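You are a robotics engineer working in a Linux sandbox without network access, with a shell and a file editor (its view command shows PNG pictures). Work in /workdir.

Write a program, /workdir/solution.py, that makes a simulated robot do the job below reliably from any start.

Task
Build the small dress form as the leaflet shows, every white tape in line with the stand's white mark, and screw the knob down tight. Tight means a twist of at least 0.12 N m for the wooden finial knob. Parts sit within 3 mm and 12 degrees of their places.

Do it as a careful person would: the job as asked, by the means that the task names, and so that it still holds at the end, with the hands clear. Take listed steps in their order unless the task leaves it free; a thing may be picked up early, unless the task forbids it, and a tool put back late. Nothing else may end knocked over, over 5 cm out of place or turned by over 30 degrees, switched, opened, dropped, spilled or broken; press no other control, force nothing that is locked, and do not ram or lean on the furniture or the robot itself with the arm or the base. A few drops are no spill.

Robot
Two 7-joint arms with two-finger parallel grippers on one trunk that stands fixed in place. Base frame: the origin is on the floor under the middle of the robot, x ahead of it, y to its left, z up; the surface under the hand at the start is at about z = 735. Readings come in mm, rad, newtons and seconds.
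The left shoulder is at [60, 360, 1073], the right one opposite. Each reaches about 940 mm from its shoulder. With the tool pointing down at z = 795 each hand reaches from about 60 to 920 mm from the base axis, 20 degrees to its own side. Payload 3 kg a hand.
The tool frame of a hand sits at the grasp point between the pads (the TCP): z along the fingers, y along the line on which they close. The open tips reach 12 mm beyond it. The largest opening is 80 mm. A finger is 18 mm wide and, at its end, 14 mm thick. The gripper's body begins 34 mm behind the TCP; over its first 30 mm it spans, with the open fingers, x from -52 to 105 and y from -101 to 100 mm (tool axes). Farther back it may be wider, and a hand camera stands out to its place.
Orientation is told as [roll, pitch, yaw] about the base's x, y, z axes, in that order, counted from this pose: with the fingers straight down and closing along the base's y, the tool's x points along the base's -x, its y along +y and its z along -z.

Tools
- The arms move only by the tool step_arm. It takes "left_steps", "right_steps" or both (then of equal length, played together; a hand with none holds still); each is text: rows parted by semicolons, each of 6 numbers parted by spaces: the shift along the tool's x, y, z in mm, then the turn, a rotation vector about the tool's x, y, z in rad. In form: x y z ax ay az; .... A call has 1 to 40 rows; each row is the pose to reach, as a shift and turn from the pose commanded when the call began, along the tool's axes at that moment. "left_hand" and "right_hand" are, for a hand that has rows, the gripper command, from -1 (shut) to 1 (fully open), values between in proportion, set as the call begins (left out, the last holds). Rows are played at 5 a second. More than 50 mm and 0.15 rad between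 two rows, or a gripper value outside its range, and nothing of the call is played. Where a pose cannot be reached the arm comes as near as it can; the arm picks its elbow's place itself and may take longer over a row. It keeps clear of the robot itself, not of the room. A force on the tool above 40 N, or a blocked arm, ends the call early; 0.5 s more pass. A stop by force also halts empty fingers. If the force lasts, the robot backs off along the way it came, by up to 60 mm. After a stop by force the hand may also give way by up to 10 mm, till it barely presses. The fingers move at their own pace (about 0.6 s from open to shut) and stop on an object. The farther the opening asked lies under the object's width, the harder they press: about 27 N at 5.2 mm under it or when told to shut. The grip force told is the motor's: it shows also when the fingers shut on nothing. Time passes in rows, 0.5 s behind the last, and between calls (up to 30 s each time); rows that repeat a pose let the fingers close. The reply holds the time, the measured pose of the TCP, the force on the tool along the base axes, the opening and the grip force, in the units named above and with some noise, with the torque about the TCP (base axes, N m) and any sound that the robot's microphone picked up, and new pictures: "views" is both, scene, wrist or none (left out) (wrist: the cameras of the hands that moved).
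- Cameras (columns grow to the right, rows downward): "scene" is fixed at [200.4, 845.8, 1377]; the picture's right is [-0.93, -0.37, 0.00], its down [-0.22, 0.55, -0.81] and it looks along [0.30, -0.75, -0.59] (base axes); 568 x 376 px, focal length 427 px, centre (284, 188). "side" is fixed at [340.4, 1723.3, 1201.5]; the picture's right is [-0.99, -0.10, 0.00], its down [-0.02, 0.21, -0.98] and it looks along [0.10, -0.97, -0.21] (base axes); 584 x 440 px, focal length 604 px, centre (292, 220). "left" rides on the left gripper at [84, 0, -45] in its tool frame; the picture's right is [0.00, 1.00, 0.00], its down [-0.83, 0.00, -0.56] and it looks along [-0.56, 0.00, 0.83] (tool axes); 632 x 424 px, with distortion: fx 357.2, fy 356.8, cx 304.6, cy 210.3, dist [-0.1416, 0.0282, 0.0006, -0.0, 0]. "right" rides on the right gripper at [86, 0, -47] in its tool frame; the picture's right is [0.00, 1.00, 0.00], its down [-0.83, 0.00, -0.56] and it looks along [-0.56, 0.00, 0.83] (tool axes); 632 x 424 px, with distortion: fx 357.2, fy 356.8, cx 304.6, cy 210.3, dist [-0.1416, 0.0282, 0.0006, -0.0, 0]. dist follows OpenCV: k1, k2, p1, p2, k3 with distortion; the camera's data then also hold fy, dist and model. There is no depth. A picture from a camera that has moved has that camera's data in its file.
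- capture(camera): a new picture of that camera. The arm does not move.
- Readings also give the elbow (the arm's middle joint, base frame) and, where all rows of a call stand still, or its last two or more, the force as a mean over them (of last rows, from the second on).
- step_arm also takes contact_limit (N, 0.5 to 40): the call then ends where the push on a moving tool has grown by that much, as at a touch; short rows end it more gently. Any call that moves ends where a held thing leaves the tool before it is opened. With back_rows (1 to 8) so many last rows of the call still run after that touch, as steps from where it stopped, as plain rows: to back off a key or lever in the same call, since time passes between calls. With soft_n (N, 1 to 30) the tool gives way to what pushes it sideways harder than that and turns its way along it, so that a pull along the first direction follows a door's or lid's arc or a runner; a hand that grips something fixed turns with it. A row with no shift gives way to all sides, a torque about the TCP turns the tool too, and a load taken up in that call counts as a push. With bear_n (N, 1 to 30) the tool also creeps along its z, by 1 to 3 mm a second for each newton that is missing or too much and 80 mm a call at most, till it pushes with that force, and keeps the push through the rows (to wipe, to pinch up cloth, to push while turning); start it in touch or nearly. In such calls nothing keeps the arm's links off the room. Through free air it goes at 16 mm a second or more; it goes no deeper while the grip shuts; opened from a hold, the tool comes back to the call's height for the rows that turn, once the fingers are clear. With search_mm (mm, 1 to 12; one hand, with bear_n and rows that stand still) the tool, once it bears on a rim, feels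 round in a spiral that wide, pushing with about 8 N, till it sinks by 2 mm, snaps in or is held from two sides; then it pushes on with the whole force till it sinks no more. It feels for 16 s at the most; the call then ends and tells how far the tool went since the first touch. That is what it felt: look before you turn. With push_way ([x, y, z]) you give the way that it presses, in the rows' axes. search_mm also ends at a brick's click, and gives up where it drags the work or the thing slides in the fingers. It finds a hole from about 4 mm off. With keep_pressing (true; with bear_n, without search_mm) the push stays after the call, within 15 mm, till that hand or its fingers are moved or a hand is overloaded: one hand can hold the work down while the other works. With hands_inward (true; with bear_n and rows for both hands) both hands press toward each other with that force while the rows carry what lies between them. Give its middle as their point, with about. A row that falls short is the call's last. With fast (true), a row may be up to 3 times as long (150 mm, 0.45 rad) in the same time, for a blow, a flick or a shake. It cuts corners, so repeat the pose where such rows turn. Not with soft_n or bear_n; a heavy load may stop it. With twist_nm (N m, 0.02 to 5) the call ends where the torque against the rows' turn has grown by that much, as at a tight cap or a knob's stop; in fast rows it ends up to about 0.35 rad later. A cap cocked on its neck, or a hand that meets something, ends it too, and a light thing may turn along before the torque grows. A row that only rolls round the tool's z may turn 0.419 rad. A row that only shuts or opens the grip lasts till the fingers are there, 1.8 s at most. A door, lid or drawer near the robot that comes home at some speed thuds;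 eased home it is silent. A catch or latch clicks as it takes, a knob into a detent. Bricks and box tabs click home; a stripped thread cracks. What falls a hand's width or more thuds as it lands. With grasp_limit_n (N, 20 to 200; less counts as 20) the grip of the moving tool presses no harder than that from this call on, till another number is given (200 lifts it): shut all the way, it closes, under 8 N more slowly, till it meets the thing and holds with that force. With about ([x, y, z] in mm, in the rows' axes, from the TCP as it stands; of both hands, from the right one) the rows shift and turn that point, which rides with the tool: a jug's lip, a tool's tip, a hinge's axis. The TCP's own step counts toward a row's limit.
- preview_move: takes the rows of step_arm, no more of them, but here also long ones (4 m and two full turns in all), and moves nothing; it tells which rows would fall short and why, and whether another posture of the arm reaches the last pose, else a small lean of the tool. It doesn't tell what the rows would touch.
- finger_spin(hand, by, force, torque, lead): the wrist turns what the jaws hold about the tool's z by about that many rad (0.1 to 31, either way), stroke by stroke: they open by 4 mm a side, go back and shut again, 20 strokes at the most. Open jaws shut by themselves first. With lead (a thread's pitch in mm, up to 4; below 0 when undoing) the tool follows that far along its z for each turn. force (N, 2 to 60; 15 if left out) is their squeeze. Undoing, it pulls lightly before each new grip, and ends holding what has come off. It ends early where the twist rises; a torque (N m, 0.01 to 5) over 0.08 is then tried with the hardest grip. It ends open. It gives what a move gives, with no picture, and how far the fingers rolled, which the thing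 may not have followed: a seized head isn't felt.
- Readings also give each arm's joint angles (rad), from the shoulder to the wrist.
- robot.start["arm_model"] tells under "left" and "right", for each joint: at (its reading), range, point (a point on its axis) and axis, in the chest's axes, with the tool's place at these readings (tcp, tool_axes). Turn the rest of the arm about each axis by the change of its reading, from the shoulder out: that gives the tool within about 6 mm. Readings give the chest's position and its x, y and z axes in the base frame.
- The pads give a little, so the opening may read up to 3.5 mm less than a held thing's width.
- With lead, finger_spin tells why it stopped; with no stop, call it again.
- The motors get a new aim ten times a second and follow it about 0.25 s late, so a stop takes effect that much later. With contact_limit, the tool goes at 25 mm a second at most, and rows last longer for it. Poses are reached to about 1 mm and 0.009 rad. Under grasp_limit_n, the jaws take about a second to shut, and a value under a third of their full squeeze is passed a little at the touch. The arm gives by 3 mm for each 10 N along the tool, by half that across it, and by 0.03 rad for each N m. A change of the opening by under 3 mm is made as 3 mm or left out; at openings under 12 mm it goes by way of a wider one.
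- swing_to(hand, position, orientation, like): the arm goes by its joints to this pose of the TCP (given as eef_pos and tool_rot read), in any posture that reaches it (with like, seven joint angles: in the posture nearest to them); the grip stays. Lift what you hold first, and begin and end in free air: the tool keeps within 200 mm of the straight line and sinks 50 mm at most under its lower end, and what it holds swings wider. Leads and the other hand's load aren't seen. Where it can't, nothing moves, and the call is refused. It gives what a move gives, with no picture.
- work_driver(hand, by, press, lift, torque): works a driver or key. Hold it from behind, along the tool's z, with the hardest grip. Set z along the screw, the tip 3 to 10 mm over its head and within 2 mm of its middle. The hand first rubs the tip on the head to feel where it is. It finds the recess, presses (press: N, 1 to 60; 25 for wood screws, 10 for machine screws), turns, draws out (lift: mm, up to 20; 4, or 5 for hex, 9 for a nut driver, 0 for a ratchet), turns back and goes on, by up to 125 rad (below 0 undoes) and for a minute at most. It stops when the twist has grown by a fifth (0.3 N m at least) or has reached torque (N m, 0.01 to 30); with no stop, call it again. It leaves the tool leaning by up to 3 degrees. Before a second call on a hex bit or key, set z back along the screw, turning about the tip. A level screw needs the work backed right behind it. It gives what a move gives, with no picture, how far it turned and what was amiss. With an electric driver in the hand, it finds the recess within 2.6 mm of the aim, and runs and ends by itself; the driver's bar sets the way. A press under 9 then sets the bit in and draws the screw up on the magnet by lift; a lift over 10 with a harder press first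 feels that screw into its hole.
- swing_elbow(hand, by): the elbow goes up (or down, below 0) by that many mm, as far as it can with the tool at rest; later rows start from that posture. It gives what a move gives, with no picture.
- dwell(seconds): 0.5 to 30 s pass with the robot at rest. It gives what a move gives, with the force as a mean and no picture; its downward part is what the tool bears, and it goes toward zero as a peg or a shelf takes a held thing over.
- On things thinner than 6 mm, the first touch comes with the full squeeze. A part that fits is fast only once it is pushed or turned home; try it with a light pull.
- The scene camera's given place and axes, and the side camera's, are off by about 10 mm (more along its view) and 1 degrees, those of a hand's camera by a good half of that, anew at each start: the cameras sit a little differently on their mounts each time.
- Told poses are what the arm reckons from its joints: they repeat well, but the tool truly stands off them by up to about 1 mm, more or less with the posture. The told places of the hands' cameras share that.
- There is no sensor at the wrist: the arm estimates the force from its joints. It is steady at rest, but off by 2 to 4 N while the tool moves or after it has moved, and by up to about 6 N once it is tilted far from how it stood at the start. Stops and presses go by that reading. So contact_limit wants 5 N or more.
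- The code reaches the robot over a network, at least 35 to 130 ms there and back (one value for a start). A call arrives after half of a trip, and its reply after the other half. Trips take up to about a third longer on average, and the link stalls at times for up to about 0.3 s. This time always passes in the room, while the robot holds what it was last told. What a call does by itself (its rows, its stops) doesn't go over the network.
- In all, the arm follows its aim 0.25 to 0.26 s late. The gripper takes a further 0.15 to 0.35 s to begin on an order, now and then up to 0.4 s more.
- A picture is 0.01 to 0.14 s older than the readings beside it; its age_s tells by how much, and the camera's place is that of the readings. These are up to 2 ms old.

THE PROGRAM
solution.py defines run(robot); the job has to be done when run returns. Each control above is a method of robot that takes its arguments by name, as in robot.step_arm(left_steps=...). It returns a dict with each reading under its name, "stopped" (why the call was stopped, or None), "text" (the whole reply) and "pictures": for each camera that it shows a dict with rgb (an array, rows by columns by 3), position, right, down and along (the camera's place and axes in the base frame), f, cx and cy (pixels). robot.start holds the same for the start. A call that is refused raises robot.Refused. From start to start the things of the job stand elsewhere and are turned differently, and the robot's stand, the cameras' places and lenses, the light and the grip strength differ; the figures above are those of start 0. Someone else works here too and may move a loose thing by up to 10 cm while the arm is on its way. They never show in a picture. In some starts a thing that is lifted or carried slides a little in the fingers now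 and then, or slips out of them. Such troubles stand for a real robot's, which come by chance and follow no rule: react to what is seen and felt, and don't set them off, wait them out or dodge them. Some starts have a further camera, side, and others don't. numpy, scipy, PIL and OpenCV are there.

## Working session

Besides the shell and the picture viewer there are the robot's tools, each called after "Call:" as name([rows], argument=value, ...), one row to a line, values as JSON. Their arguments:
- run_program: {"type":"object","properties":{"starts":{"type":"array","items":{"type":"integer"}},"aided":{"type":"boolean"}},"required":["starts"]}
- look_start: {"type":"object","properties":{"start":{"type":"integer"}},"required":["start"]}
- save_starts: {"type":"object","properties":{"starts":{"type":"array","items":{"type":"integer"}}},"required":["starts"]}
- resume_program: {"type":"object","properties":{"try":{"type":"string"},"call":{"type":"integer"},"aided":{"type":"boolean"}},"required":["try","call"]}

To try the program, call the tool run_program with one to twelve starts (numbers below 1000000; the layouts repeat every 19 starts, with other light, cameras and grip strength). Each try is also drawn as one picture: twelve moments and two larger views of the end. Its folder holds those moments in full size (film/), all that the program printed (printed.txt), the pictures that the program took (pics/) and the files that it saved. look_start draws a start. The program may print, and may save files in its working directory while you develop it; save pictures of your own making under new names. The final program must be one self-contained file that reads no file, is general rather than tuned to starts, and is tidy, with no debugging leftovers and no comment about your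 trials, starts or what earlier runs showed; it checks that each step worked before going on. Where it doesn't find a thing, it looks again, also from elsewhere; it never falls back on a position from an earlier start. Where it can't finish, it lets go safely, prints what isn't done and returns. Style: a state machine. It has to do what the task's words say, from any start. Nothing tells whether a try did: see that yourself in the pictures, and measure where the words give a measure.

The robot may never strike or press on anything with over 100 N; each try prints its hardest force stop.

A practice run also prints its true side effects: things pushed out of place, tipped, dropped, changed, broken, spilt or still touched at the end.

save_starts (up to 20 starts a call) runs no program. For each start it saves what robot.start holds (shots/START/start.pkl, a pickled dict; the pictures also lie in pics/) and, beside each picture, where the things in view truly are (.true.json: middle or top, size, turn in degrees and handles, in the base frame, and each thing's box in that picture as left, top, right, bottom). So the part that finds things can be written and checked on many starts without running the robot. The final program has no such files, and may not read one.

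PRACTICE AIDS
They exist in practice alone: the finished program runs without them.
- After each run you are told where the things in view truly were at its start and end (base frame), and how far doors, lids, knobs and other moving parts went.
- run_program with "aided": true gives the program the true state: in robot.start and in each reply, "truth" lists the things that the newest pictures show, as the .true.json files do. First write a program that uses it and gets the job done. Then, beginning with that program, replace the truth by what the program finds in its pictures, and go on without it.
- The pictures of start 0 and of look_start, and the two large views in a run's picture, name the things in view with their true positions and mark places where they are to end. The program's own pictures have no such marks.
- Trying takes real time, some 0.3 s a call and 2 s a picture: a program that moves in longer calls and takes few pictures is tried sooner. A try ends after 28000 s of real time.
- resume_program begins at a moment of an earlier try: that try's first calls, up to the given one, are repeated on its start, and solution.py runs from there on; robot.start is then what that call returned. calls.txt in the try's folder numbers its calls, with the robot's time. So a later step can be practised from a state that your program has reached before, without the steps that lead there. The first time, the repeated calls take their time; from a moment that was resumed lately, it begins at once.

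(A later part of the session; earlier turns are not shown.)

```bash
cd /workdir && cat src/10_shapes.py src/20_vision.py
```

```text
# ---------------------------------------------------------------- the kit

OUTLINE, CREASE, DARK, LIGHT = range(4)
Edge = namedtuple("Edge", "points ways kind colour")
AROUND = np.linspace(0, 2 * np.pi, 48, endpoint=False)


def ring(height, half_length, front=None, back=None, power=2.4):
    """A level circle or superellipse round the z axis; the front is toward -y."""
    if front is None:
        front, back, power = half_length, half_length, 2.0
    c, s = np.cos(AROUND), np.sin(AROUND)
    x = half_length * np.sign(c) * np.abs(c) ** (2 / power)
    y = np.where(s < 0, -front, back) * np.abs(s) ** (2 / power)
    return np.c_[x, y, np.full(len(x), height)]


def oblong(height, half_x, y0, y1, count=5):
    """Points along the sides of a level rectangle, anticlockwise, and the ways along them."""
    corners = np.array([[-half_x, y0, height], [half_x, y0, height], [half_x, y1, height], [-half_x, y1, height]])
    ways = np.roll(corners, -1, 0) - corners
    points = corners[:, None] + np.linspace(0.25, 0.75, count)[:, None] * ways[:, None]
    return points.reshape(-1, 3), np.repeat(ways / norm(ways)[:, None], count, 0)


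def loop(points):
    """A closed line's points and the ways along it."""
    ways = np.roll(points, -1, 0) - np.roll(points, 1, 0)
    return points, ways / norm(ways)[:, None]


class Shape:
    """A body lofted through rings. Its origin is at the foot of its axis, which is that of its hole."""

    def __init__(self, name, colour, rings, bore=None, taped=False, soft=False, flat_top=True):
        self.name, self.colour, self.taped, self.soft, self.flat_top = name, colour, taped, soft, flat_top
        self.skin = np.array([ring(*row) for row in rings])
        self.points = self.skin.reshape(-1, 3)
        low, high = self.points.min(0), self.points.max(0)
        self.size, self.middle, self.height = high - low, (high + low) / 2, high[2]
        self.tape = None
        if taped:
            self.bore = oblong(self.height, 5.3, -3.3, 3.3)
            self.tape = np.array([0.0, self.skin[-1, :, 1].min() + 4.2, self.height])
        else:
            self.bore = loop(ring(self.height, bore)[::2]) if bore else None

    def edges(self, eye, project):
        """The edges that a camera at eye sees."""
        pixels = project(self.points).astype(np.float32)
        hull = cv2.convexHull(pixels, clockwise=True, returnPoints=False).ravel()
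        ahead = np.roll(hull, -1)
        lengths = norm(pixels[ahead] - pixels[hull])
        ends = np.cumsum(lengths)
        along = (np.arange(72) + 0.5) / 72 * ends[-1]
        side = np.searchsorted(ends, along)
        a, b = hull[side], ahead[side]
        ways = self.points[b] - self.points[a]
        points = self.points[b] - ways * ((ends[side] - along) / lengths[side])[:, None]
        solid = np.abs(a // len(AROUND) - b // len(AROUND)) <= 1
        found = [Edge(points[solid], ways[solid], OUTLINE, self.colour)]
        if eye[2] > self.height + 8:
            if self.flat_top:
                rim, ways = loop(self.skin[-1])
                facing = np.einsum("ij,ij->i", np.cross(ways, UP), eye - rim) > 0.35 * (eye[2] - self.height)
                found.append(Edge(rim[facing], ways[facing], CREASE, self.colour))
            if self.bore:
                found.append(Edge(*self.bore, DARK, self.colour))
        return found


def uncovered(edges, project, covers, margin=3):
    """What is left of edges a margin of pixels beside some convex bodies."""
    sides = []
    for body in covers:
        corners = cv2.convexHull(project(body).astype(np.float32), clockwise=True)[:, 0]
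        ways = np.roll(corners, -1, 0) - corners
        sides.append((corners, ways[:, ::-1] * [-1, 1] / (norm(ways)[:, None] + 1e-9)))
    for edge in edges:
        pixels, clear = project(edge.points), np.ones(len(edge.points), bool)
        for corners, normals in sides:
            clear &= (pixels @ normals.T - (corners * normals).sum(1)).max(1) > margin
        yield edge._replace(points=edge.points[clear], ways=edge.ways[clear])


class Knob(Shape):
    """A ball on a collar, with a hole that shows from below."""

    HOLE = loop(ring(0, 2.7)[::-3])
    COLLAR = [(0, 9.4), (4, 9.4)]
    BALL = [(7, 9.5), (10, 12.6), (14, 13.2), (18, 13.4), (22, 13.1), (25, 11.9), (28, 8.9), (31, 4)]

    def __init__(self, colour):
        super().__init__("knob", colour, self.COLLAR + self.BALL, flat_top=False)
        self.collar, self.ball = (Shape("", colour, rings, flat_top=False) for rings in (self.COLLAR, self.BALL))

    def edges(self, eye, project):
        hole = [Edge(*self.HOLE, DARK, self.colour)] if eye[2] < -0.4 * norm(eye) else []
        return [*uncovered(self.collar.edges(eye, project), project, [self.ball.points], 0),
                *uncovered(self.ball.edges(eye, project), project, [self.collar.points], 0), *hole]


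# Half length, front and back of the torso every 10 mm from the hips up; a slice is 20 mm of it.
TORSO = [(41.8, 24.0, 27.8), (43.0, 25.8, 29.4), (42.5, 25.6, 28.6), (41.5, 25.3, 28.0), (38.4, 23.2, 25.6),
         (35.5, 21.6, 23.0), (31.4, 21.3, 20.5), (30.5, 20.7, 19.6), (30.6, 21.0, 19.6), (33.4, 25.0, 20.4),
         (35.7, 27.5, 20.8), (37.3, 30.8, 21.3), (39.0, 31.4, 21.7), (41.2, 28.2, 21.5), (43.6, 24.6, 21.5)]
SHOULDERS = [(0, *TORSO[-1]), (6, 45.7, 23.5, 21.6), (11, 45.6, 21.7, 21.0, 2.33), (16, 36.7, 17.5, 18.7, 2.13),
             (22, 17.0, 13.5, 14.0, 2.0)]

# A colour is its hue and the spread of it in degrees, then the least and the greatest saturation.
WOOD = (21, 9, 0.25, 0.6)
FELTS = {"purple": (280, 25, 0.1, 1), "blue": (226, 20, 0.1, 1), "teal": (181, 22, 0.1, 1), "green": (116, 30, 0.1, 1),
         "yellow": (45, 8, 0.35, 1), "orange": (24, 8, 0.4, 1), "red": (2, 7, 0.25, 1)}
COLUMN = Shape("column", WOOD, [(0, 17), (4, 17), (22, 15.5), (35, 17), (40, 17)], bore=6.8)
SLICES = [Shape(name + " slice", colour, [(10 * k, *TORSO[2 * i + k]) for k in range(3)], taped=True, soft=True)
          for i, (name, colour) in enumerate(FELTS.items())]
PINK = Shape("pink slice", (347, 9, 0.15, 0.55), SHOULDERS, taped=True, soft=True, flat_top=False)
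NECK = Shape("neck", (39, 14, 0.11, 0.4), [(0, 13), (8, 12), (16, 13)], bore=7.3, soft=True)
CAP = Shape("neck cap", (39, 10, 0.35, 1), [(0, 16), (7, 16), (9.5, 13), (11, 8)], bore=2.8, flat_top=False)
KNOB = Knob(WOOD)

# The leaflet's order, and the height of each part's foot over the foot of the stand.
ORDER = [COLUMN, *SLICES, PINK, NECK, CAP, KNOB]
SEAT = dict(zip(ORDER, np.cumsum([18] + [shape.height - 0.1 * shape.soft for shape in ORDER[:-1]])))
ROD_TOP = 256.0
TIP_Z = BOARD_Z + ROD_TOP


class Stand(Shape):
    """The black foot with its white mark, under the parts that are on it already.

    The grey rod hardly shows against the board, so it is only known from the foot.
    """

    MARK = np.array([[0.0, -56.2, 11.5], [0.0, -21.8, 18.0]])
    ROD = np.r_[ring(18, 5.5), ring(ROD_TOP, 5.5)]

    def __init__(self, stacked=()):
        super().__init__("stand", None, [(0, 54), (3, 56.2), (10, 56.2), (18, 17)], flat_top=False)
        self.tape = self.MARK[0] + 0.3 * (self.MARK[1] - self.MARK[0])
        self.stacked = list(stacked)
        self.bodies = [shape.points + SEAT[shape] * UP for shape in stacked] + [self.ROD]

    def edges(self, eye, project):
        line, way = np.linspace(*self.MARK, 12)[1:-1], self.MARK[1] - self.MARK[0]
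        foot = [Edge(line + [2.8 * side, 0, 0], np.tile(side * way, (len(line), 1)), LIGHT, None) for side in (1, -1)]
        foot.append(super().edges(eye, project)[0]._replace(kind=DARK))
        found = list(uncovered(foot, project, self.bodies))
        for level, shape in enumerate(self.stacked):
            seat = SEAT[shape] * UP
            outline = shape.edges(eye - seat, lambda points: project(points + seat))[0]
            found += uncovered([outline._replace(points=outline.points + seat)], project, self.bodies[level + 1:])
        return found

# ---------------------------------------------------------------- pictures

class View:
    """One picture of a hand camera, with what is needed to measure in it."""

    def __init__(self, picture, camera):
        self.camera, self.rgb = camera, picture["rgb"]
        self.told = frame(picture["position"], np.c_[picture["right"], picture["down"], picture["along"]])
        self.focal = np.array([picture["f"], picture.get("fy", picture["f"])])
        self.centre = np.array([picture["cx"], picture["cy"]])
        self.dist = np.array(picture.get("dist", [0.0] * 5), float)
        self.hidden = np.zeros(self.rgb.shape[:2], np.uint8)
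        self.layers = None

    @property
    def pose(self):
        return self.told @ self.camera.correction

    def bare(self, origin=np.eye(4)):
        """The same picture with nothing hidden, measuring in the frame of origin."""
        view = copy.copy(self)
        view.told, view.hidden = inverse(origin) @ self.told, np.zeros_like(self.hidden)
        return view

    def without(self, bodies):
        """The same picture with some convex bodies hidden as well."""
        view = copy.copy(self)
        view.hidden = self.hidden.copy()
        for body in bodies:
            view.hide(body)
        return view

    def local(self, points):
        pose = self.pose
        return (points - pose[:3, 3]) @ pose[:3, :3]

    def pixels(self, local):
        xy = local[..., :2] / np.maximum(local[..., 2:], 1.0)
        r2 = np.minimum((xy ** 2).sum(-1, keepdims=True), 2.5)
        k1, k2, p1, p2, k3 = self.dist
        skew = np.array([p2, p1])
        bent = xy * (1 + r2 * (k1 + r2 * (k2 + r2 * k3)) + 2 * (xy @ skew)[..., None]) + r2 * skew
        return bent * self.focal + self.centre

    def project(self, points):
        return self.pixels(self.local(np.asarray(points, float)))

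    def rays(self, pixels):
        matrix = np.array([[self.focal[0], 0, self.centre[0]], [0, self.focal[1], self.centre[1]], [0, 0, 1]])
        xy = cv2.undistortPoints(np.array(pixels, float).reshape(-1, 1, 2), matrix, self.dist)[:, 0]
        return np.c_[xy, np.ones(len(xy))] @ self.pose[:3, :3].T

    def on_level(self, pixels, z):
        """Where the pixels' rays meet the level z; rays that point upward end far away."""
        rays, eye = self.rays(pixels), self.pose[:3, 3]
        return eye + rays * ((z - eye[2]) / np.minimum(rays[:, 2], -0.02))[:, None]

    def scale(self, point):
        """Pixels per mm at a point."""
        return self.focal[0] / max(self.local(np.asarray(point, float))[2], 30.0)

    def hide(self, points, margin=3):
        """Marks the pixels behind a convex body as not to be measured."""
        hull = cv2.convexHull(np.clip(self.project(points), -2000, 2000).astype(np.int32))
        cv2.fillConvexPoly(self.hidden, hull, 1)
        cv2.polylines(self.hidden, [hull], True, 1, 2 * margin)

    def shows(self, pixels, border=3):
        rows, columns = self.hidden.shape
        inside = np.all((pixels >= border) & (pixels < np.array([columns, rows]) - border), -1)
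        u, v = np.clip(pixels, 0, [columns - 1, rows - 1]).astype(int).T
        return inside & (self.hidden[v, u] == 0)

    def sample(self, pixels):
        """Lab colour and balanced RGB at an array of pixels."""
        if self.layers is None:
            rgb = cv2.GaussianBlur(self.rgb.astype(np.float32), (0, 0), 0.6) * self.camera.balance
            self.layers = cv2.cvtColor(np.clip(rgb / 255, 0, 1), cv2.COLOR_RGB2Lab), rgb
        if pixels is None:
            return self.layers
        where = np.atleast_3d(pixels).astype(np.float32) if pixels.ndim == 3 else pixels[None].astype(np.float32)
        found = [cv2.remap(layer, where, None, cv2.INTER_LINEAR, borderMode=cv2.BORDER_REPLICATE)
                 for layer in self.layers]
        return found if pixels.ndim == 3 else [layer[0] for layer in found]


class Camera:
    """What is learnt about a hand camera: its colour balance and how it really sits on its mount."""

    def __init__(self):
        self.correction, self.calibrated = np.eye(4), False
        self.balance = np.ones(3, np.float32)

    def balance_on(self, views):
        """The board is the coolest grey of any size in the pictures."""
        small = [cv2.resize(view.rgb[:300], None, fx=1 / 8, fy=1 / 8, interpolation=cv2.INTER_AREA) for view in views]
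        rgb = np.concatenate([image.reshape(-1, 3) for image in small]).astype(float)
        rgb = rgb[(rgb.min(1) > 30) & (rgb.max(1) < 240)]
        tint = np.log(rgb / rgb[:, 1:2])
        warmth = tint[:, 0] - tint[:, 2]
        low, high = np.percentile(warmth, [5, 25])
        self.balance = np.exp(-np.median(tint[(warmth >= low) & (warmth <= high)], 0)).astype(np.float32)
        for view in views:
            view.layers = None


def ramp(value, low, high):
    return np.clip((value - low) / (high - low), 0, 1)


def hue_and_saturation(rgb):
    hsv = cv2.cvtColor(np.atleast_3d(rgb) if rgb.ndim == 3 else rgb[None], cv2.COLOR_RGB2HSV).reshape(rgb.shape)
    return hsv[..., 0], hsv[..., 1] * hsv[..., 2] / (hsv[..., 2] + 8)


def likeness(rgb, colour):
    """How much colours look like a part's, from 0 to 1. A colour of None is black."""
    hue, saturation = hue_and_saturation(rgb)
    if colour is None:
        return ramp(saturation, 0.45, 0.3)
    wanted, width, palest, richest = colour
    return (ramp(np.abs((hue - wanted + 180) % 360 - 180), 1.6 * width, width)
            * ramp(saturation, 0.6 * palest, 1.2 * palest) * ramp(saturation, richest + 0.08, richest))


# ---------------------------------------------------------------- fitting shapes to pictures

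Match = namedtuple("Match", "thing view reach points normals pixels weights kinds")
FREE = np.array([30, 30, 10, 0.35, 0.35, 1.0])
FLAT = np.array([30, 30, 0.2, 0.002, 0.002, 1.0])
MOUNT = np.array([10, 10, 12, 0.015, 0.015, 0.015])
SQUASH_SPREAD = 0.008
FINEST_REACH = 0.7
STEPS = np.arange(-20, 21)
SLOPE = np.array([(STEPS - at) * np.exp(-0.5 * ((STEPS - at) / 1.8) ** 2) for at in STEPS[5:-5]]) / 3.24
INSIDE = np.array([(STEPS < at - 1) & (STEPS >= at - 5) for at in STEPS[5:-5]]) / 4.0
OUTSIDE = INSIDE[::-1, ::-1]


class Thing:
    """A shape at a pose that is known to within a spread.

    A soft thing in the fingers is squashed along an axis of its own.
    """

    def __init__(self, shape, pose, spread=FREE):
        self.shape, self.pose = shape, pose
        self.expected, self.spread = pose, spread
        self.squash, self.expected_squash, self.squash_axis = 0.0, 0.0, None
        self.ignored = []
        self.support, self.matches = 0.0, []

    def stretch(self, points):
        """How far each point moves when the thing is squashed flat."""
        if self.squash_axis is None:
            return np.zeros_like(points)
        return -np.outer((points - self.shape.middle) @ self.squash_axis, self.squash_axis)

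    def place(self, points):
        return apply(self.pose, points + self.squash * self.stretch(points))

    @property
    def middle(self):
        return apply(self.pose, self.shape.middle)

    @property
    def hull(self):
        return self.place(self.shape.points)

    def match(self, view, reach):
        """Looks for the shape's edges in the view, up to reach pixels across where they should be."""
        eye = apply(inverse(self.pose), view.pose[:3, 3])
        edges = self.shape.edges(eye, lambda points: view.project(self.place(points)))
        points, ways = np.concatenate([edge.points for edge in edges]), np.concatenate([edge.ways for edge in edges])
        owners = np.repeat(np.arange(len(edges)), [len(edge.points) for edge in edges])
        kinds = np.array([edge.kind for edge in edges])[owners]
        pixels = view.project(self.place(points))
        along = view.project(self.place(points + 0.02 * ways / norm(ways)[:, None])) - pixels
        normals = along[:, ::-1] * [-1, 1] / (norm(along)[:, None] + 1e-9)
        keep = view.shows(pixels) & ~np.isin(kinds, self.ignored)
        if keep.sum() < 8:
            return None
        points, owners, kinds, pixels, normals = points[keep], owners[keep], kinds[keep], pixels[keep], normals[keep]
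        step = max(0.5, reach / 14)
        lab, rgb = view.sample(pixels[:, None] + step * STEPS[:, None] * normals[:, None])
        rise = SLOPE @ lab
        strength = norm(rise * [0.7, 1, 1])
        like = np.concatenate([likeness(rgb[owners == owner], edges[owner].colour) for owner in np.unique(owners)])
        inside, outside = like @ INSIDE.T, like @ OUTSIDE.T
        kind = kinds[:, None]
        strength = np.select([kind == OUTLINE, kind == CREASE, kind == DARK],
                             [strength * (0.2 + inside) * (1.3 - outside) / 1.56, strength * inside,
                              np.maximum(rise[..., 0], 0) * (0.2 + outside)], np.maximum(-rise[..., 0], 0))
        peaks = (strength[:, 1:-1] >= strength[:, :-2]) & (strength[:, 1:-1] > strength[:, 2:])
        nearness = np.exp(-0.5 * (step * STEPS[6:-6] / reach) ** 2)
        score = np.sqrt(strength[:, 1:-1]) * peaks * nearness
        best, rows = score.argmax(1) + 1, np.arange(len(score))
        pure = np.where(kind >= DARK, np.abs(rise[..., 0]), norm(rise * [0.7, 1, 1]))
        before, peak, after = (pure[rows, best + i] for i in (-1, 0, 1))
        fine = np.clip(0.5 * (after - before) / np.maximum(2 * peak - before - after, 1e-3), -1, 1)
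        found = pixels + (step * (STEPS[5:-5][best] + fine))[:, None] * normals
        weights = ramp(strength[rows, best], 0.6, 5.0) * (score.max(1) > 0) * view.shows(found)
        if reach > 4:
            weights *= kinds != CREASE
        return Match(self, view, reach, points, normals, found, weights, kinds)


def misses(match):
    """How far, in pixels, each of the model's edge points is from the edge found for it."""
    return np.einsum("ij,ij->i", match.view.project(match.thing.place(match.points)) - match.pixels, match.normals)


def adjust(matches, things, cameras, tolerance):
    """One robust Gauss-Newton step on the things' poses and squash and on the cameras' mounts.

    Pictures tell nothing of a round thing's spin about its axis, so that is kept as it is.
    """
    first = {id(item): 7 * i for i, item in enumerate([*things, *cameras])}
    hessian, slope = np.zeros((7 * len(first),) * 2), np.zeros(7 * len(first))
    for item in [*things, *cameras]:
        if isinstance(item, Camera):
            drift, spread = np.r_[offset(item.correction, np.eye(4)), 0], MOUNT
        else:
            drift, spread = np.r_[offset(item.pose, item.expected), item.squash - item.expected_squash], item.spread
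        own, stiffness = first[id(item)] + np.arange(7), np.r_[spread, SQUASH_SPREAD] ** -2.0
        hessian[own, own] += stiffness
        slope[own] += stiffness * drift
        if isinstance(item, Thing) and item.shape.tape is None:
            hessian[np.ix_(own[3:6], own[3:6])] += np.outer(item.pose[:3, 2], item.pose[:3, 2]) / 0.04 ** 2
    for match in matches:
        thing, view, miss = match.thing, match.view, misses(match)
        world = thing.place(match.points)
        local = view.local(world)
        here = view.pixels(local)
        pull = np.stack([((view.pixels(local + 0.01 * axis) - here) * match.normals).sum(1) / 0.01
                         for axis in np.eye(3)], 1)
        push = pull @ view.pose[:3, :3].T
        blocks = [push, np.cross(world - thing.pose[:3, 3], push),
                  (push * (thing.stretch(match.points) @ thing.pose[:3, :3].T)).sum(1)]
        own = first[id(thing)] + np.arange(7)
        if id(view.camera) in first:
            axes = view.camera.correction[:3, :3].T
            blocks += [-pull @ axes, -np.cross(local, pull) @ axes]
            own = np.r_[own, first[id(view.camera)] + np.arange(6)]
        jacobian = np.column_stack(blocks)
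        weights = match.weights / (1 + (miss / tolerance) ** 2) ** 2 / (2 * tolerance) ** 2
        hessian[np.ix_(own, own)] += jacobian.T @ (jacobian * weights[:, None])
        slope[own] += jacobian.T @ (weights * miss)
    step = -np.linalg.solve(hessian, slope)
    for item in [*things, *cameras]:
        own = step[first[id(item)]:][:7]
        if isinstance(item, Camera):
            item.correction = nudged(item.correction, own)
        else:
            item.pose, item.squash = nudged(item.pose, own), np.clip(item.squash + own[6], 0, 0.45)


def fit(sightings, reach, cameras=()):
    """Fits things to the views that show them, from up to reach mm off; sightings are (thing, view) pairs.

    Each thing's support becomes the share of its edge points that lie on an edge in the pictures.
    """
    if not sightings:
        return
    things = list({id(thing): thing for thing, _ in sightings}.values())
    scales = np.array([view.scale(thing.middle) for thing, view in sightings])
    finest = np.clip(FINEST_REACH * scales, 2.0, 4.0)
    levels = int(np.ceil(np.log(max(1.0, *(reach * scales / finest))) / np.log(1.6)))
    for level in [0, *range(levels + 1), levels]:
        spans = np.maximum(reach * scales / 1.6 ** level, finest)
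        matches = [match for (thing, view), span in zip(sightings, spans) if (match := thing.match(view, span))]
        for _ in range(3):
            adjust(matches, things, cameras, 0.45 * np.median(spans))
    for thing in things:
        thing.matches = [match for match in matches if match.thing is thing]
        scores = [(np.sqrt(match.weights) * ramp(np.abs(misses(match)) / match.reach, 0.9, 0.45))[match.kinds != CREASE]
                  for match in thing.matches]
        thing.support = np.concatenate(scores).mean() if sum(map(len, scores)) >= 12 else 0.0
```

```bash
cd /workdir && cat src/30_find.py; cat debug_part.py
```

```text
# ---------------------------------------------------------------- finding things

CELL, LEVEL = 2.5, BOARD_Z + 15
GRID_X, GRID_Y = np.arange(180, 950, CELL), np.arange(-900, 900, CELL)
GRID = np.stack(np.meshgrid(GRID_X, GRID_Y, indexing="ij"), -1)


def from_above(view, z):
    """The view's colours laid out on the level z over GRID, and where it shows that level."""
    points = np.dstack([GRID, np.full(GRID.shape[:2], z)])
    local = view.local(points)
    pixels = view.pixels(local)
    seen = view.shows(pixels.reshape(-1, 2), 1).reshape(GRID.shape[:2])
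    seen &= (norm(local[..., :2]) < 1.4 * local[..., 2]) & (norm(local) < 2.0 * (view.pose[2, 3] - z))
    return view.sample(pixels)[1], seen


def band_mean(values, seen, inner, outer):
    """Mean of the seen cells between two radii round each cell, and the share of them that is seen."""
    reach = int(outer / CELL)
    radius = CELL * np.hypot(*np.mgrid[-reach:reach + 1, -reach:reach + 1])
    kernel = ((radius >= inner) & (radius <= outer)).astype(np.float32)
    share = cv2.filter2D(seen.astype(np.float32), -1, kernel / kernel.sum())
    return cv2.filter2D((values * seen).astype(np.float32), -1, kernel / kernel.sum()) / (share + 1e-3), share


def guesses(view, level, shape, allowed, most=3):
    """Rough poses of blobs that have the shape's colour and size, the likeliest first."""
    rgb, seen = level
    length, width = shape.size[:2]
    if shape.colour is None:
        grey = rgb.max(-1)
        like = ramp(grey / np.median(grey[seen & allowed]), 0.8, 0.5) * likeness(rgb, None)
    else:
        like = likeness(rgb, shape.colour)
    body, share = band_mean(like, seen, 0.3 * width * (shape.colour is None), 0.45 * width)
    score = body - band_mean(like, seen, 0.5 * length + 8, 0.5 * length + 18)[0]
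    if shape is NECK:
        wall = band_mean(rgb[..., 1], seen, 8, 12)[0]
        hole = ramp(band_mean(rgb[..., 1], seen, 0, 4)[0] / (wall + 1), 0.9, 0.4)
        score = 0.5 * score + hole * band_mean(like, seen, 8, 12)[0]
    score = cv2.GaussianBlur(score * (share > 0.7) * allowed, (0, 0), 0.12 * width / CELL)
    for _ in range(most):
        peak = np.unravel_index(score.argmax(), score.shape)
        if score[peak] < 0.22:
            return
        near = norm(GRID - GRID[peak]) < 0.5 * length + 12
        score[near] = 0
        centre, yaw = GRID[peak], 0.0
        if shape.taped:
            mass = (like * seen)[near] + 1e-6
            centre = np.average(GRID[near], 0, mass)
            axis = np.linalg.eigh(np.cov(GRID[near].T, aweights=mass))[1][:, 1]
            yaw = np.arctan2(axis[1], axis[0])
        middle = view.on_level(view.project([*centre, LEVEL]), BOARD_Z + 0.6 * shape.height)[0]
        yield upright([*middle[:2], BOARD_Z], yaw)


def tape_contrast(thing, view):
    """How much whiter it is where the tape should be than beside it."""
    spots = thing.shape.tape + np.array([[x, y, 0] for x in (0, -8, 8) for y in (-1.5, 0, 1.5)])
    pixels = view.project(thing.place(spots))
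    if not view.shows(pixels).all():
        return 0.0
    white = view.sample(pixels)[1].min(1).reshape(3, 3).mean(1)
    return float(1 - white[1:].max() / (white[0] + 1))


def turned(thing, yaw):
    """The thing turned about its middle."""
    centre = frame(thing.shape.middle)
    return Thing(thing.shape, thing.pose @ centre @ upright((0, 0, 0), yaw) @ inverse(centre), thing.spread)


def best_taped(options, views):
    """Of several poses of a thing, the one that puts its tape on white."""
    return max(options, key=lambda option: sum(tape_contrast(option, view) for view in views))


def locate(shape, pose, views, reach):
    """Fits the shape to the views from a rough pose."""
    thing = Thing(shape, pose, FLAT)
    fit([(thing, view) for view in views], reach)
    if shape.tape is not None:
        thing = best_taped([turned(thing, yaw * DEGREE) for yaw in range(0, 360, 180 if shape.taped else 3)], views)
        fit([(thing, view) for view in views], 4)
    return thing


def sight(shape, guess, view):
    """Shadow and glare can draw a fit of the black foot aside, so a middling one is tried anew from all round."""
    first = best = locate(shape, guess, [view], 10)
    for shift in ring(0, 8)[::8]:
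        if shape.colour is None and 0.35 < best.support < 0.75:
            best = max(best, locate(shape, shifted(first.pose, shift), [view], 5), key=lambda thing: thing.support)
    return best


def in_sight(view, point):
    return view.shows(view.project([point]), 8)[0] and norm(view.local(point)) < 2.0 * (view.pose[2, 3] - point[2])


def board_cues(view):
    """Over GRID, how much lighter and warmer it gets along x and y and how grey it is; nan where it isn't seen."""
    rgb, seen = from_above(view, BOARD_Z)
    red, _, blue = np.where(seen, np.log(cv2.blur(rgb, (3, 3)) + 8).transpose(2, 0, 1), np.nan)
    tone = 3 * red - 2 * blue
    rises = [np.clip(np.roll(tone, -3, axis) - np.roll(tone, 3, axis), -0.2, 0.2) for axis in range(2)]
    return [*rises, ramp(np.abs(red - blue - 0.01), 0.1, 0.04)]


def find_board(views):
    """Pose of the middle of the board, with its length along y; it is grey, and darker than the table round it."""
    cues = np.ma.masked_invalid([board_cues(view) for view in views]).mean(0).filled(0)
    cells = CELL * np.mgrid[-110:111, -205:206].transpose(1, 2, 0)
    best = None
    for yaw in np.arange(-12, 13) * DEGREE:
        inside = ramp(beyond(upright((0, 0, 0), yaw), cells), 5, -5)
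        score = sum(cv2.filter2D(cue, -1, kernel, borderType=cv2.BORDER_CONSTANT)
                    for cue, kernel in zip(cues, [*np.gradient(-inside), 0.003 * inside]))
        peak = np.unravel_index(score.argmax(), score.shape)
        if best is None or score[peak] > best[0]:
            best = score[peak], upright([*GRID[peak], BOARD_Z], yaw)
    return best[1]


def beyond(board, xy):
    """How far points are outside the board's edge; negative on the board."""
    return (np.abs((np.asarray(xy) - board[:2, 3]) @ board[:2, :2]) - BOARD_SIZE / 2).max(-1)


def find_leaflet(views, board, things):
    """Points on the leaflet, which leans back from the front of the print that is seen behind the board."""
    local = (GRID - board[:2, 3]) @ board[:2, :2]
    behind = (local[..., 0] > BOARD_SIZE[0] / 2 + 12) & (np.abs(local[..., 1]) < BOARD_SIZE[1] / 2 + 40)
    for thing in things:
        behind &= norm(GRID - thing.middle[:2]) > thing.shape.size[0] / 2 + 25
    ink = np.zeros(GRID.shape[:2], bool)
    for view in views:
        rgb, seen = from_above(view, TABLE_Z)
        image = np.clip(rgb, 0, 255).astype(np.uint8)
        darker = (1 - (image + 1.0) / (cv2.medianBlur(image, 21) + 1.0)).max(-1) > 0.25
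        ink |= darker & behind & (cv2.erode(seen.astype(np.uint8), np.ones((5, 5), np.uint8)) > 0)
    count, labels = cv2.connectedComponents(cv2.dilate(ink.astype(np.uint8), np.ones((17, 17), np.uint8)))
    sizes = np.bincount(labels[ink], minlength=count)
    if sizes.max() < 150:
        return np.empty((0, 3))
    cells = np.argwhere(ink & (labels == sizes.argmax()))[:, ::-1].astype(np.int32)
    sheet = cv2.fillConvexPoly(np.zeros(ink.shape, np.uint8), cv2.convexHull(cells), 1)
    sheet = cv2.dilate(sheet, np.ones((7, 13), np.uint8))
    front = [(GRID_X[sheet[:, j].argmax()], GRID_Y[j]) for j in np.flatnonzero(sheet.any(0))[::5]]
    return np.array([[x + 0.45 * rise, y, TABLE_Z + rise] for x, y in front for rise in range(0, 281, 14)])


def colour_share(thing, view):
    """How much of the thing's top, or of its side if the top glares, has its colour."""
    skin = thing.shape.skin[[-1, len(thing.shape.skin) // 2], ::3] * [0.75, 0.75, 1]
    return likeness(view.sample(view.project(thing.place(skin)))[1], thing.shape.colour).mean(1).max()


def merit(thing, views):
    """How well a fitted thing agrees with the views, from 0 to 1."""
    return thing.support * min(1.0, 0.3 + np.mean([colour_share(thing, view) for view in views]))


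def sightings_in(views, shapes, allowed):
    """Every likely place of each shape in each view, as (view, thing) pairs."""
    found = []
    for view in views:
        level = from_above(view, LEVEL)
        found += [(view, sight(shape, pose, view)) for shape in shapes for pose in guesses(view, level, shape, allowed)]
    return [(view, thing) for view, thing in found if merit(thing, [view]) > 0.4]


def agree(sightings):
    """For each shape the sightings of the place that the views speak for most; no two share a place."""
    groups = []
    for view, thing in sightings:
        group = [(other_view, other) for other_view, other in sightings
                 if other.shape is thing.shape and apart(other.pose, thing.pose) < 30]
        views = {seen_in for seen_in, _ in sightings if in_sight(seen_in, thing.middle)} | {view}
        total = sum(merit(other, [other_view]) ** 3 for other_view, other in group)
        groups.append((total / (len(views) + 0.5), merit(thing, [view]), thing, group))
    chosen = {}
    for _, _, thing, group in sorted(groups, key=lambda entry: entry[:2], reverse=True):
        if thing.shape not in chosen and all(apart(thing.pose, other.pose) > 22 for other, _ in chosen.values()):
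            chosen[thing.shape] = thing, group
    return chosen


def lies_flat(pose):
    return tilt_of(pose) < 4 * DEGREE and abs(pose[2, 3] - BOARD_Z) < 2.5


def resolve(chosen, cameras=()):
    """Fits each thing to the views of the camera that saw it most, together with the mounts of these cameras."""
    things, matches, pairs = [], [], []
    for best, group in chosen.values():
        if best.shape.tape is not None:
            best = best_taped([other for _, other in group], [view for view, _ in group])
            group = [(view, other) for view, other in group
                     if abs(wrap(yaw_of(other.pose) - yaw_of(best.pose))) < 15 * DEGREE]
        thing = Thing(best.shape, best.pose, FLAT)
        things.append(thing)
        camera = Counter(view.camera for view, _ in group).most_common(1)[0][0]
        for view, other in group:
            if view.camera is camera:
                matches += [match._replace(thing=thing, points=apply(spin_between(other, best), match.points))
                            for match in other.matches]
                pairs.append((thing, view))
    if not things:
        return {}
    for tolerance in (20, 12, 7, 4, 2, 1, 1):
        adjust(matches, things, cameras, tolerance)
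    for thing in things:
        if thing.shape in ORDER[:-1]:
            flat, free = Thing(thing.shape, thing.pose, FLAT), Thing(thing.shape, thing.pose)
            for trial in (flat, free):
                fit([(trial, view) for other, view in pairs if other is thing], 4)
            if not lies_flat(free.pose) and free.support > max(0.5, flat.support + 0.05):
                thing.pose, thing.spread = free.pose, free.spread
    fit(pairs, 2, cameras)
    return {thing.shape: thing for thing in things}


def spin_between(thing, other):
    """The turn about its axis that tells two fits of a round thing apart; none for a thing with a front."""
    return upright((0, 0, 0), (thing.shape.tape is None) * (yaw_of(thing.pose) - yaw_of(other.pose)))


def find_bare_stand(views, allowed):
    shape = Stand()
    stand = resolve(agree(sightings_in(views, [shape], allowed))).get(shape)
    return stand and locate(shape, stand.pose, [view for view in views if in_sight(view, stand.middle)], 3)


def likely_places(views, allowed, shape, spacing, known=()):
    """The known places and, a spacing apart, those of the shape's likeliest blob in each view."""
    places = list(known)
    for view in views:
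        places += [pose for pose in guesses(view, from_above(view, LEVEL), shape, allowed, 1)
                   if all(apart(pose, other) > spacing for other in places)]
    return places


def find_loaded_stand(views, allowed, shape, last_pose):
    """The stand under its parts, which may hide the mark; it is tried at several angles in each likely place."""
    places, best = likely_places(views, allowed, shape, 8, [last_pose]), None
    for spin, place in itertools.product((0, 30, -30, 60, -60), places):
        stand = Thing(shape, upright(place[:3, 3], yaw_of(last_pose) + spin * DEGREE), FLAT)
        pairs = [(stand, view) for view in views if in_sight(view, stand.middle)]
        if pairs:
            fit(pairs, 12)
            best = stand if stand.support > (best.support if best else 0.55) else best
        if best and best.support > 0.72:
            break
    return best


# The tilts at which the wooden parts come to rest when they fall over, and the support that shows them to be upright.
TOPPLES = {COLUMN: [90 * DEGREE], KNOB: [69 * DEGREE, 90 * DEGREE, 146 * DEGREE]}
SURELY_UPRIGHT = {COLUMN: 0.75, KNOB: 0.86}


def is_toppled(thing):
    return thing.shape in TOPPLES and tilt_of(thing.pose) > 40 * DEGREE


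def resting(shape, place, tilt, yaw):
    """A thing that rests on the board at a tilt, with its middle over a place."""
    pose = upright(place[:3, 3], yaw) @ frame(axes=turn([0, tilt, 0])) @ frame(-shape.middle)
    return Thing(shape, shifted(pose, (BOARD_Z - apply(pose, shape.points)[:, 2].min()) * UP), FLAT)


def find_toppled(views, allowed, shape):
    """The wooden part where it is seen to lie on its side or its head; None if it fits clearly better upright."""
    stances = [(0, 0), *itertools.product(TOPPLES[shape], AROUND[::6])]
    best, highest = None, 0.55
    for place in likely_places(views, allowed, shape, 20):
        nearest = sorted((view for view in views if in_sight(view, place[:3, 3])),
                         key=lambda view: -view.scale(place[:3, 3]))
        own = [view for view in nearest if view.camera is nearest[0].camera][:4]
        for tilt, yaw in stances if own else ():
            thing = resting(shape, place, tilt, yaw)
            fit([(thing, view) for view in own], 8)
            worth = merit(thing, own) + 0.04 * is_toppled(thing)
            if worth > highest:
                best, highest = thing, worth
                note('   topple', tilt, yaw, against(thing), worth)  #dbg
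    return best if best and is_toppled(best) else None


def find_parts(views, allowed, shapes):
    """The loose parts by their shapes; a wooden one that shows poorly or not at all may have fallen over."""
    found = resolve(agree(sightings_in(views, shapes, allowed)))
    for shape in shapes:
        if shape in TOPPLES and not (shape in found and found[shape].support > SURELY_UPRIGHT[shape]):
            vacant = allowed.copy()
            for other in found.values():
                if other.shape is not shape and other.support > 0.65:
                    vacant &= norm(GRID - other.middle[:2]) > other.shape.size[:2].min() / 2 + 8
            if thing := find_toppled(views, vacant, shape):
                found = {key: other for key, other in found.items() if norm(other.middle - thing.middle) > 20}
                found[shape] = thing
    return found


def refit(thing, view, reach):
    """The loose thing as a close view shows it, flat on the board unless it clearly isn't or has fallen over."""
    free = Thing(thing.shape, thing.pose, FLAT if thing.shape is KNOB or is_toppled(thing) else FREE)
    fit([(free, view)], reach)
    if is_toppled(thing):
        return free
    flat = Thing(thing.shape, upright([*free.pose[:2, 3], BOARD_Z], yaw_of(free.pose)), FLAT)
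    fit([(flat, view)], 3)
    return flat if lies_flat(free.pose) or flat.support > free.support - 0.12 else free


STEADY = np.array([1.0, 0.6, 0.7, 0.04, 0.025, 0.03])
SLIDING = np.array([8, 0.6, 8, 0.04, 0.3, 0.03])
SLIDES = [(0, 0, 0), (0, 8, 0), (9, 0, 0), (-9, 0, 0), (0, 0, 0.35), (0, 0, -0.35), (0, 6, 0.7), (0, 6, -0.7)]


def fit_in_hand(shape, pose, view, width, spread, ignored=()):
    """Fits the held thing in the tool's frame, centred between the pads and squashed to their width."""
    thing = Thing(shape, shifted(pose, [0, -apply(pose, shape.middle)[1], 0]), spread)
    thing.ignored = ignored
    if shape is KNOB:
        for body in finger_bodies(width):
            view.hide(body, 4)
    if shape.soft:
        thing.squash = thing.expected_squash = max(0.0, 1 - (width + 1.4) / np.ptp(thing.hull[:, 1]))
        thing.squash_axis = thing.pose[1, :3]
    fit([(thing, view)], 3 if spread is STEADY else 6)
    return thing


def find_in_hand(shape, expected, view, width):
    """The held thing in the tool's frame; it may have slid along the pads or turned between them."""
    best = fit_in_hand(shape, expected, view, width, STEADY)
    for along, down, pitch in SLIDES:
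        if best.support < 0.75:
            guess = frame((along, 0, down), turn([0, pitch, 0])) @ expected
            thing = fit_in_hand(shape, guess, view, width, SLIDING)
            best = thing if thing.support > best.support + 0.08 else best
    return best




# ---- development only
import pickle, time as _time
_LOG = open('log.txt', 'w'); _D = dict(truth={}, n=0, time=0, t0=_time.time())
_TN = {'column': 'turned column', 'neck': 'cream felt neck', 'neck cap': 'brass neck cap', 'knob': 'wooden finial knob', 'stand': 'iron dress form stand'}
def _f(a):
    if isinstance(a, np.ndarray):
        if a.shape == (6,): a = a * [1, 1, 1, 57.3, 57.3, 57.3] if np.abs(a[3:]).max() < 3.2 and not _D.get('raw') else a
        return '[' + ' '.join('%.1f' % v for v in a.ravel()) + ']'
    return '%.2f' % a if isinstance(a, (float, np.floating)) else str(a)
def note(*a): print('%3d %4.0f %4.0f' % (_D['n'], _D['time'], _time.time() - _D['t0']), *map(_f, a), file=_LOG, flush=True)
def angles(pose): return np.r_[pose[:3, 3], Rotation.from_matrix(pose[:3, :3] @ TOOL_DOWN).as_euler('xyz')]
def against(thing, origin=np.eye(4)):
    n = thing.shape.name; t = _D['truth'].get(_TN.get(n, n.replace(' slice', ' felt slice'))); pose = origin @ thing.pose
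    m = apply(pose, thing.shape.middle); s = '%s %s yaw %.0f tilt %.0f s%.2f' % (n, _f(m), yaw_of(pose) / DEGREE, tilt_of(pose) / DEGREE, thing.support)
    if t: s += ' ERR %s %s T%s' % (_f((m - t['centre'])[:2 if n == 'stand' else 3]), '%.1f' % (wrap(yaw_of(pose) - t['yaw'] * DEGREE) / DEGREE) if thing.shape.tape is not None else '', t['tilt'])
    return s
def keep(view, things):
    im = cv2.resize(view.rgb, None, fx=2, fy=2, interpolation=cv2.INTER_CUBIC)[..., ::-1].copy()
    for thing in things:
        for m in thing.matches:
            if m.view is view:
                for p, w, e in zip(view.project(thing.place(m.points)), m.weights, misses(m)):
                    cv2.circle(im, tuple(np.round((p * 2 + .5) * 16).astype(int)), 24, (0, 255, 0) if w > .3 and abs(e) < 1.3 else (0, 0, 255), -1, cv2.LINE_AA, 4)
    name = 'k%03d_%s.jpg' % (_D['n'], things[0].shape.name.replace(' ', '') if things else ''); cv2.imwrite(name, im[::-1, ::-1]); return name
class _Spy:
    def __init__(self, robot): self.robot, self.start, self.Refused = robot, robot.start, robot.Refused; self.take(robot.start); self.calls = open('texts.txt', 'w')
    def take(self, reply):
        _D['time'] = reply.get('time', _D['time'])
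        for t in reply.get('truth', []): _D['truth'][t['name']] = t
    def __getattr__(self, name):
        def call(**kw):
            reply = getattr(self.robot, name)(**kw); _D['n'] += 1; self.take(reply)
            print(_D['n'], name, {k: (v if len(str(v)) < 80 else '%d rows, last %s' % (v.count(';') + 1, v.split(';')[-1]) if isinstance(v, str) else '..') for k, v in kw.items()}, '\n', reply['text'][:1500], file=self.calls, flush=True)
            heard = [l for l in reply['text'].split('\n') if 'heard' in l or 'short' in l]
            if reply.get('stopped') or heard: note('   !', name, reply.get('stopped'), heard)
            if name == 'capture' and kw['camera'] != 'scene':
                pickle.dump(dict(picture=reply['pictures'][kw['camera']], hand=kw['camera'], truth=reply.get('truth'), last=_D.get('last'), cams=[(a.camera.correction, a.camera.balance) for a in _D['b'].arms]), open('p%03d.pkl' % _D['n'], 'wb'))
            elif name != 'capture' and 'left_eef_pos' in reply or 'right_eef_pos' in reply: _D['last'] = {k: v for k, v in reply.items() if k not in ('pictures', 'text', 'truth')}
            return reply
        return call
_SH = {s.name: s for s in ORDER}
def snapshot(b, state):
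    note(state.name)
    th = lambda t: t and (t.shape.name, t.pose, t.support)
    p = b.plan
    pickle.dump(dict(last=_D.get('last'), n=_D['n'], state=state.name, board=b.board, stand=th(b.stand), held=th(b.held), leaflet=b.leaflet, loose=[th(t) for t in b.loose.values()], stacked=len(b.stacked), holder=b.holder and b.holder.hand, knob=th(b.knob),
                     reach=[s.name for s in b.within_reach], plan=p and (p.arm.hand, p.shape.name, *p[2:]), arms=[(a.camera.correction, a.camera.balance, a.camera.calibrated, a.rest_y) for a in b.arms]), open('s%03d.pkl' % _D['n'], 'wb'))
def restore(b, d):
    b.board, b.leaflet, b.stacked = d['board'], d['leaflet'], ORDER[:d['stacked']]
    def th(e):
        if not e: return None
        t = Thing(_SH.get(e[0]) or Stand(b.stacked), e[1], FLAT); t.support = e[2]; return t
    b.stand, b.held, b.loose, b.within_reach = th(d['stand']), th(d['held']), {_SH[e[0]]: th(e) for e in d['loose']}, {_SH[n] for n in d['reach']}
    for a, e in zip(b.arms, d['arms']): a.camera.correction, a.camera.balance, a.camera.calibrated, a.rest_y = e
    b.holder, b.knob = d.get('holder') and b.arms[d['holder'] == 'right'], th(d.get('knob'))
    p = d['plan']; b.plan = p and Plan(b.arms[p[0] == 'right'], _SH[p[1]], *p[2:])
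    b.subject = b.plan.shape if b.plan else b.due
    return State[d['state']]
RESUME = None
def run(robot):
    if RESUME: robot.start.setdefault('arm_model', RESUME['start']['arm_model']); [robot.start.setdefault(k, v) for k, v in RESUME['last'].items()]
    else: pickle.dump({k: v for k, v in robot.start.items() if k != 'pictures'}, open('start.pkl', 'wb'))
    b = _D['b'] = Builder(_Spy(robot))
    try:
        if RESUME:
            _D['n'] = RESUME['n']; _D['last'] = RESUME['last']
            for a in b.arms: a.chain = Chain(RESUME['start'], a.hand)
            state = restore(b, RESUME)
            experiment(b) if 'experiment' in globals() else b.run(state)
        else: b.run()
    finally: note('end')
```

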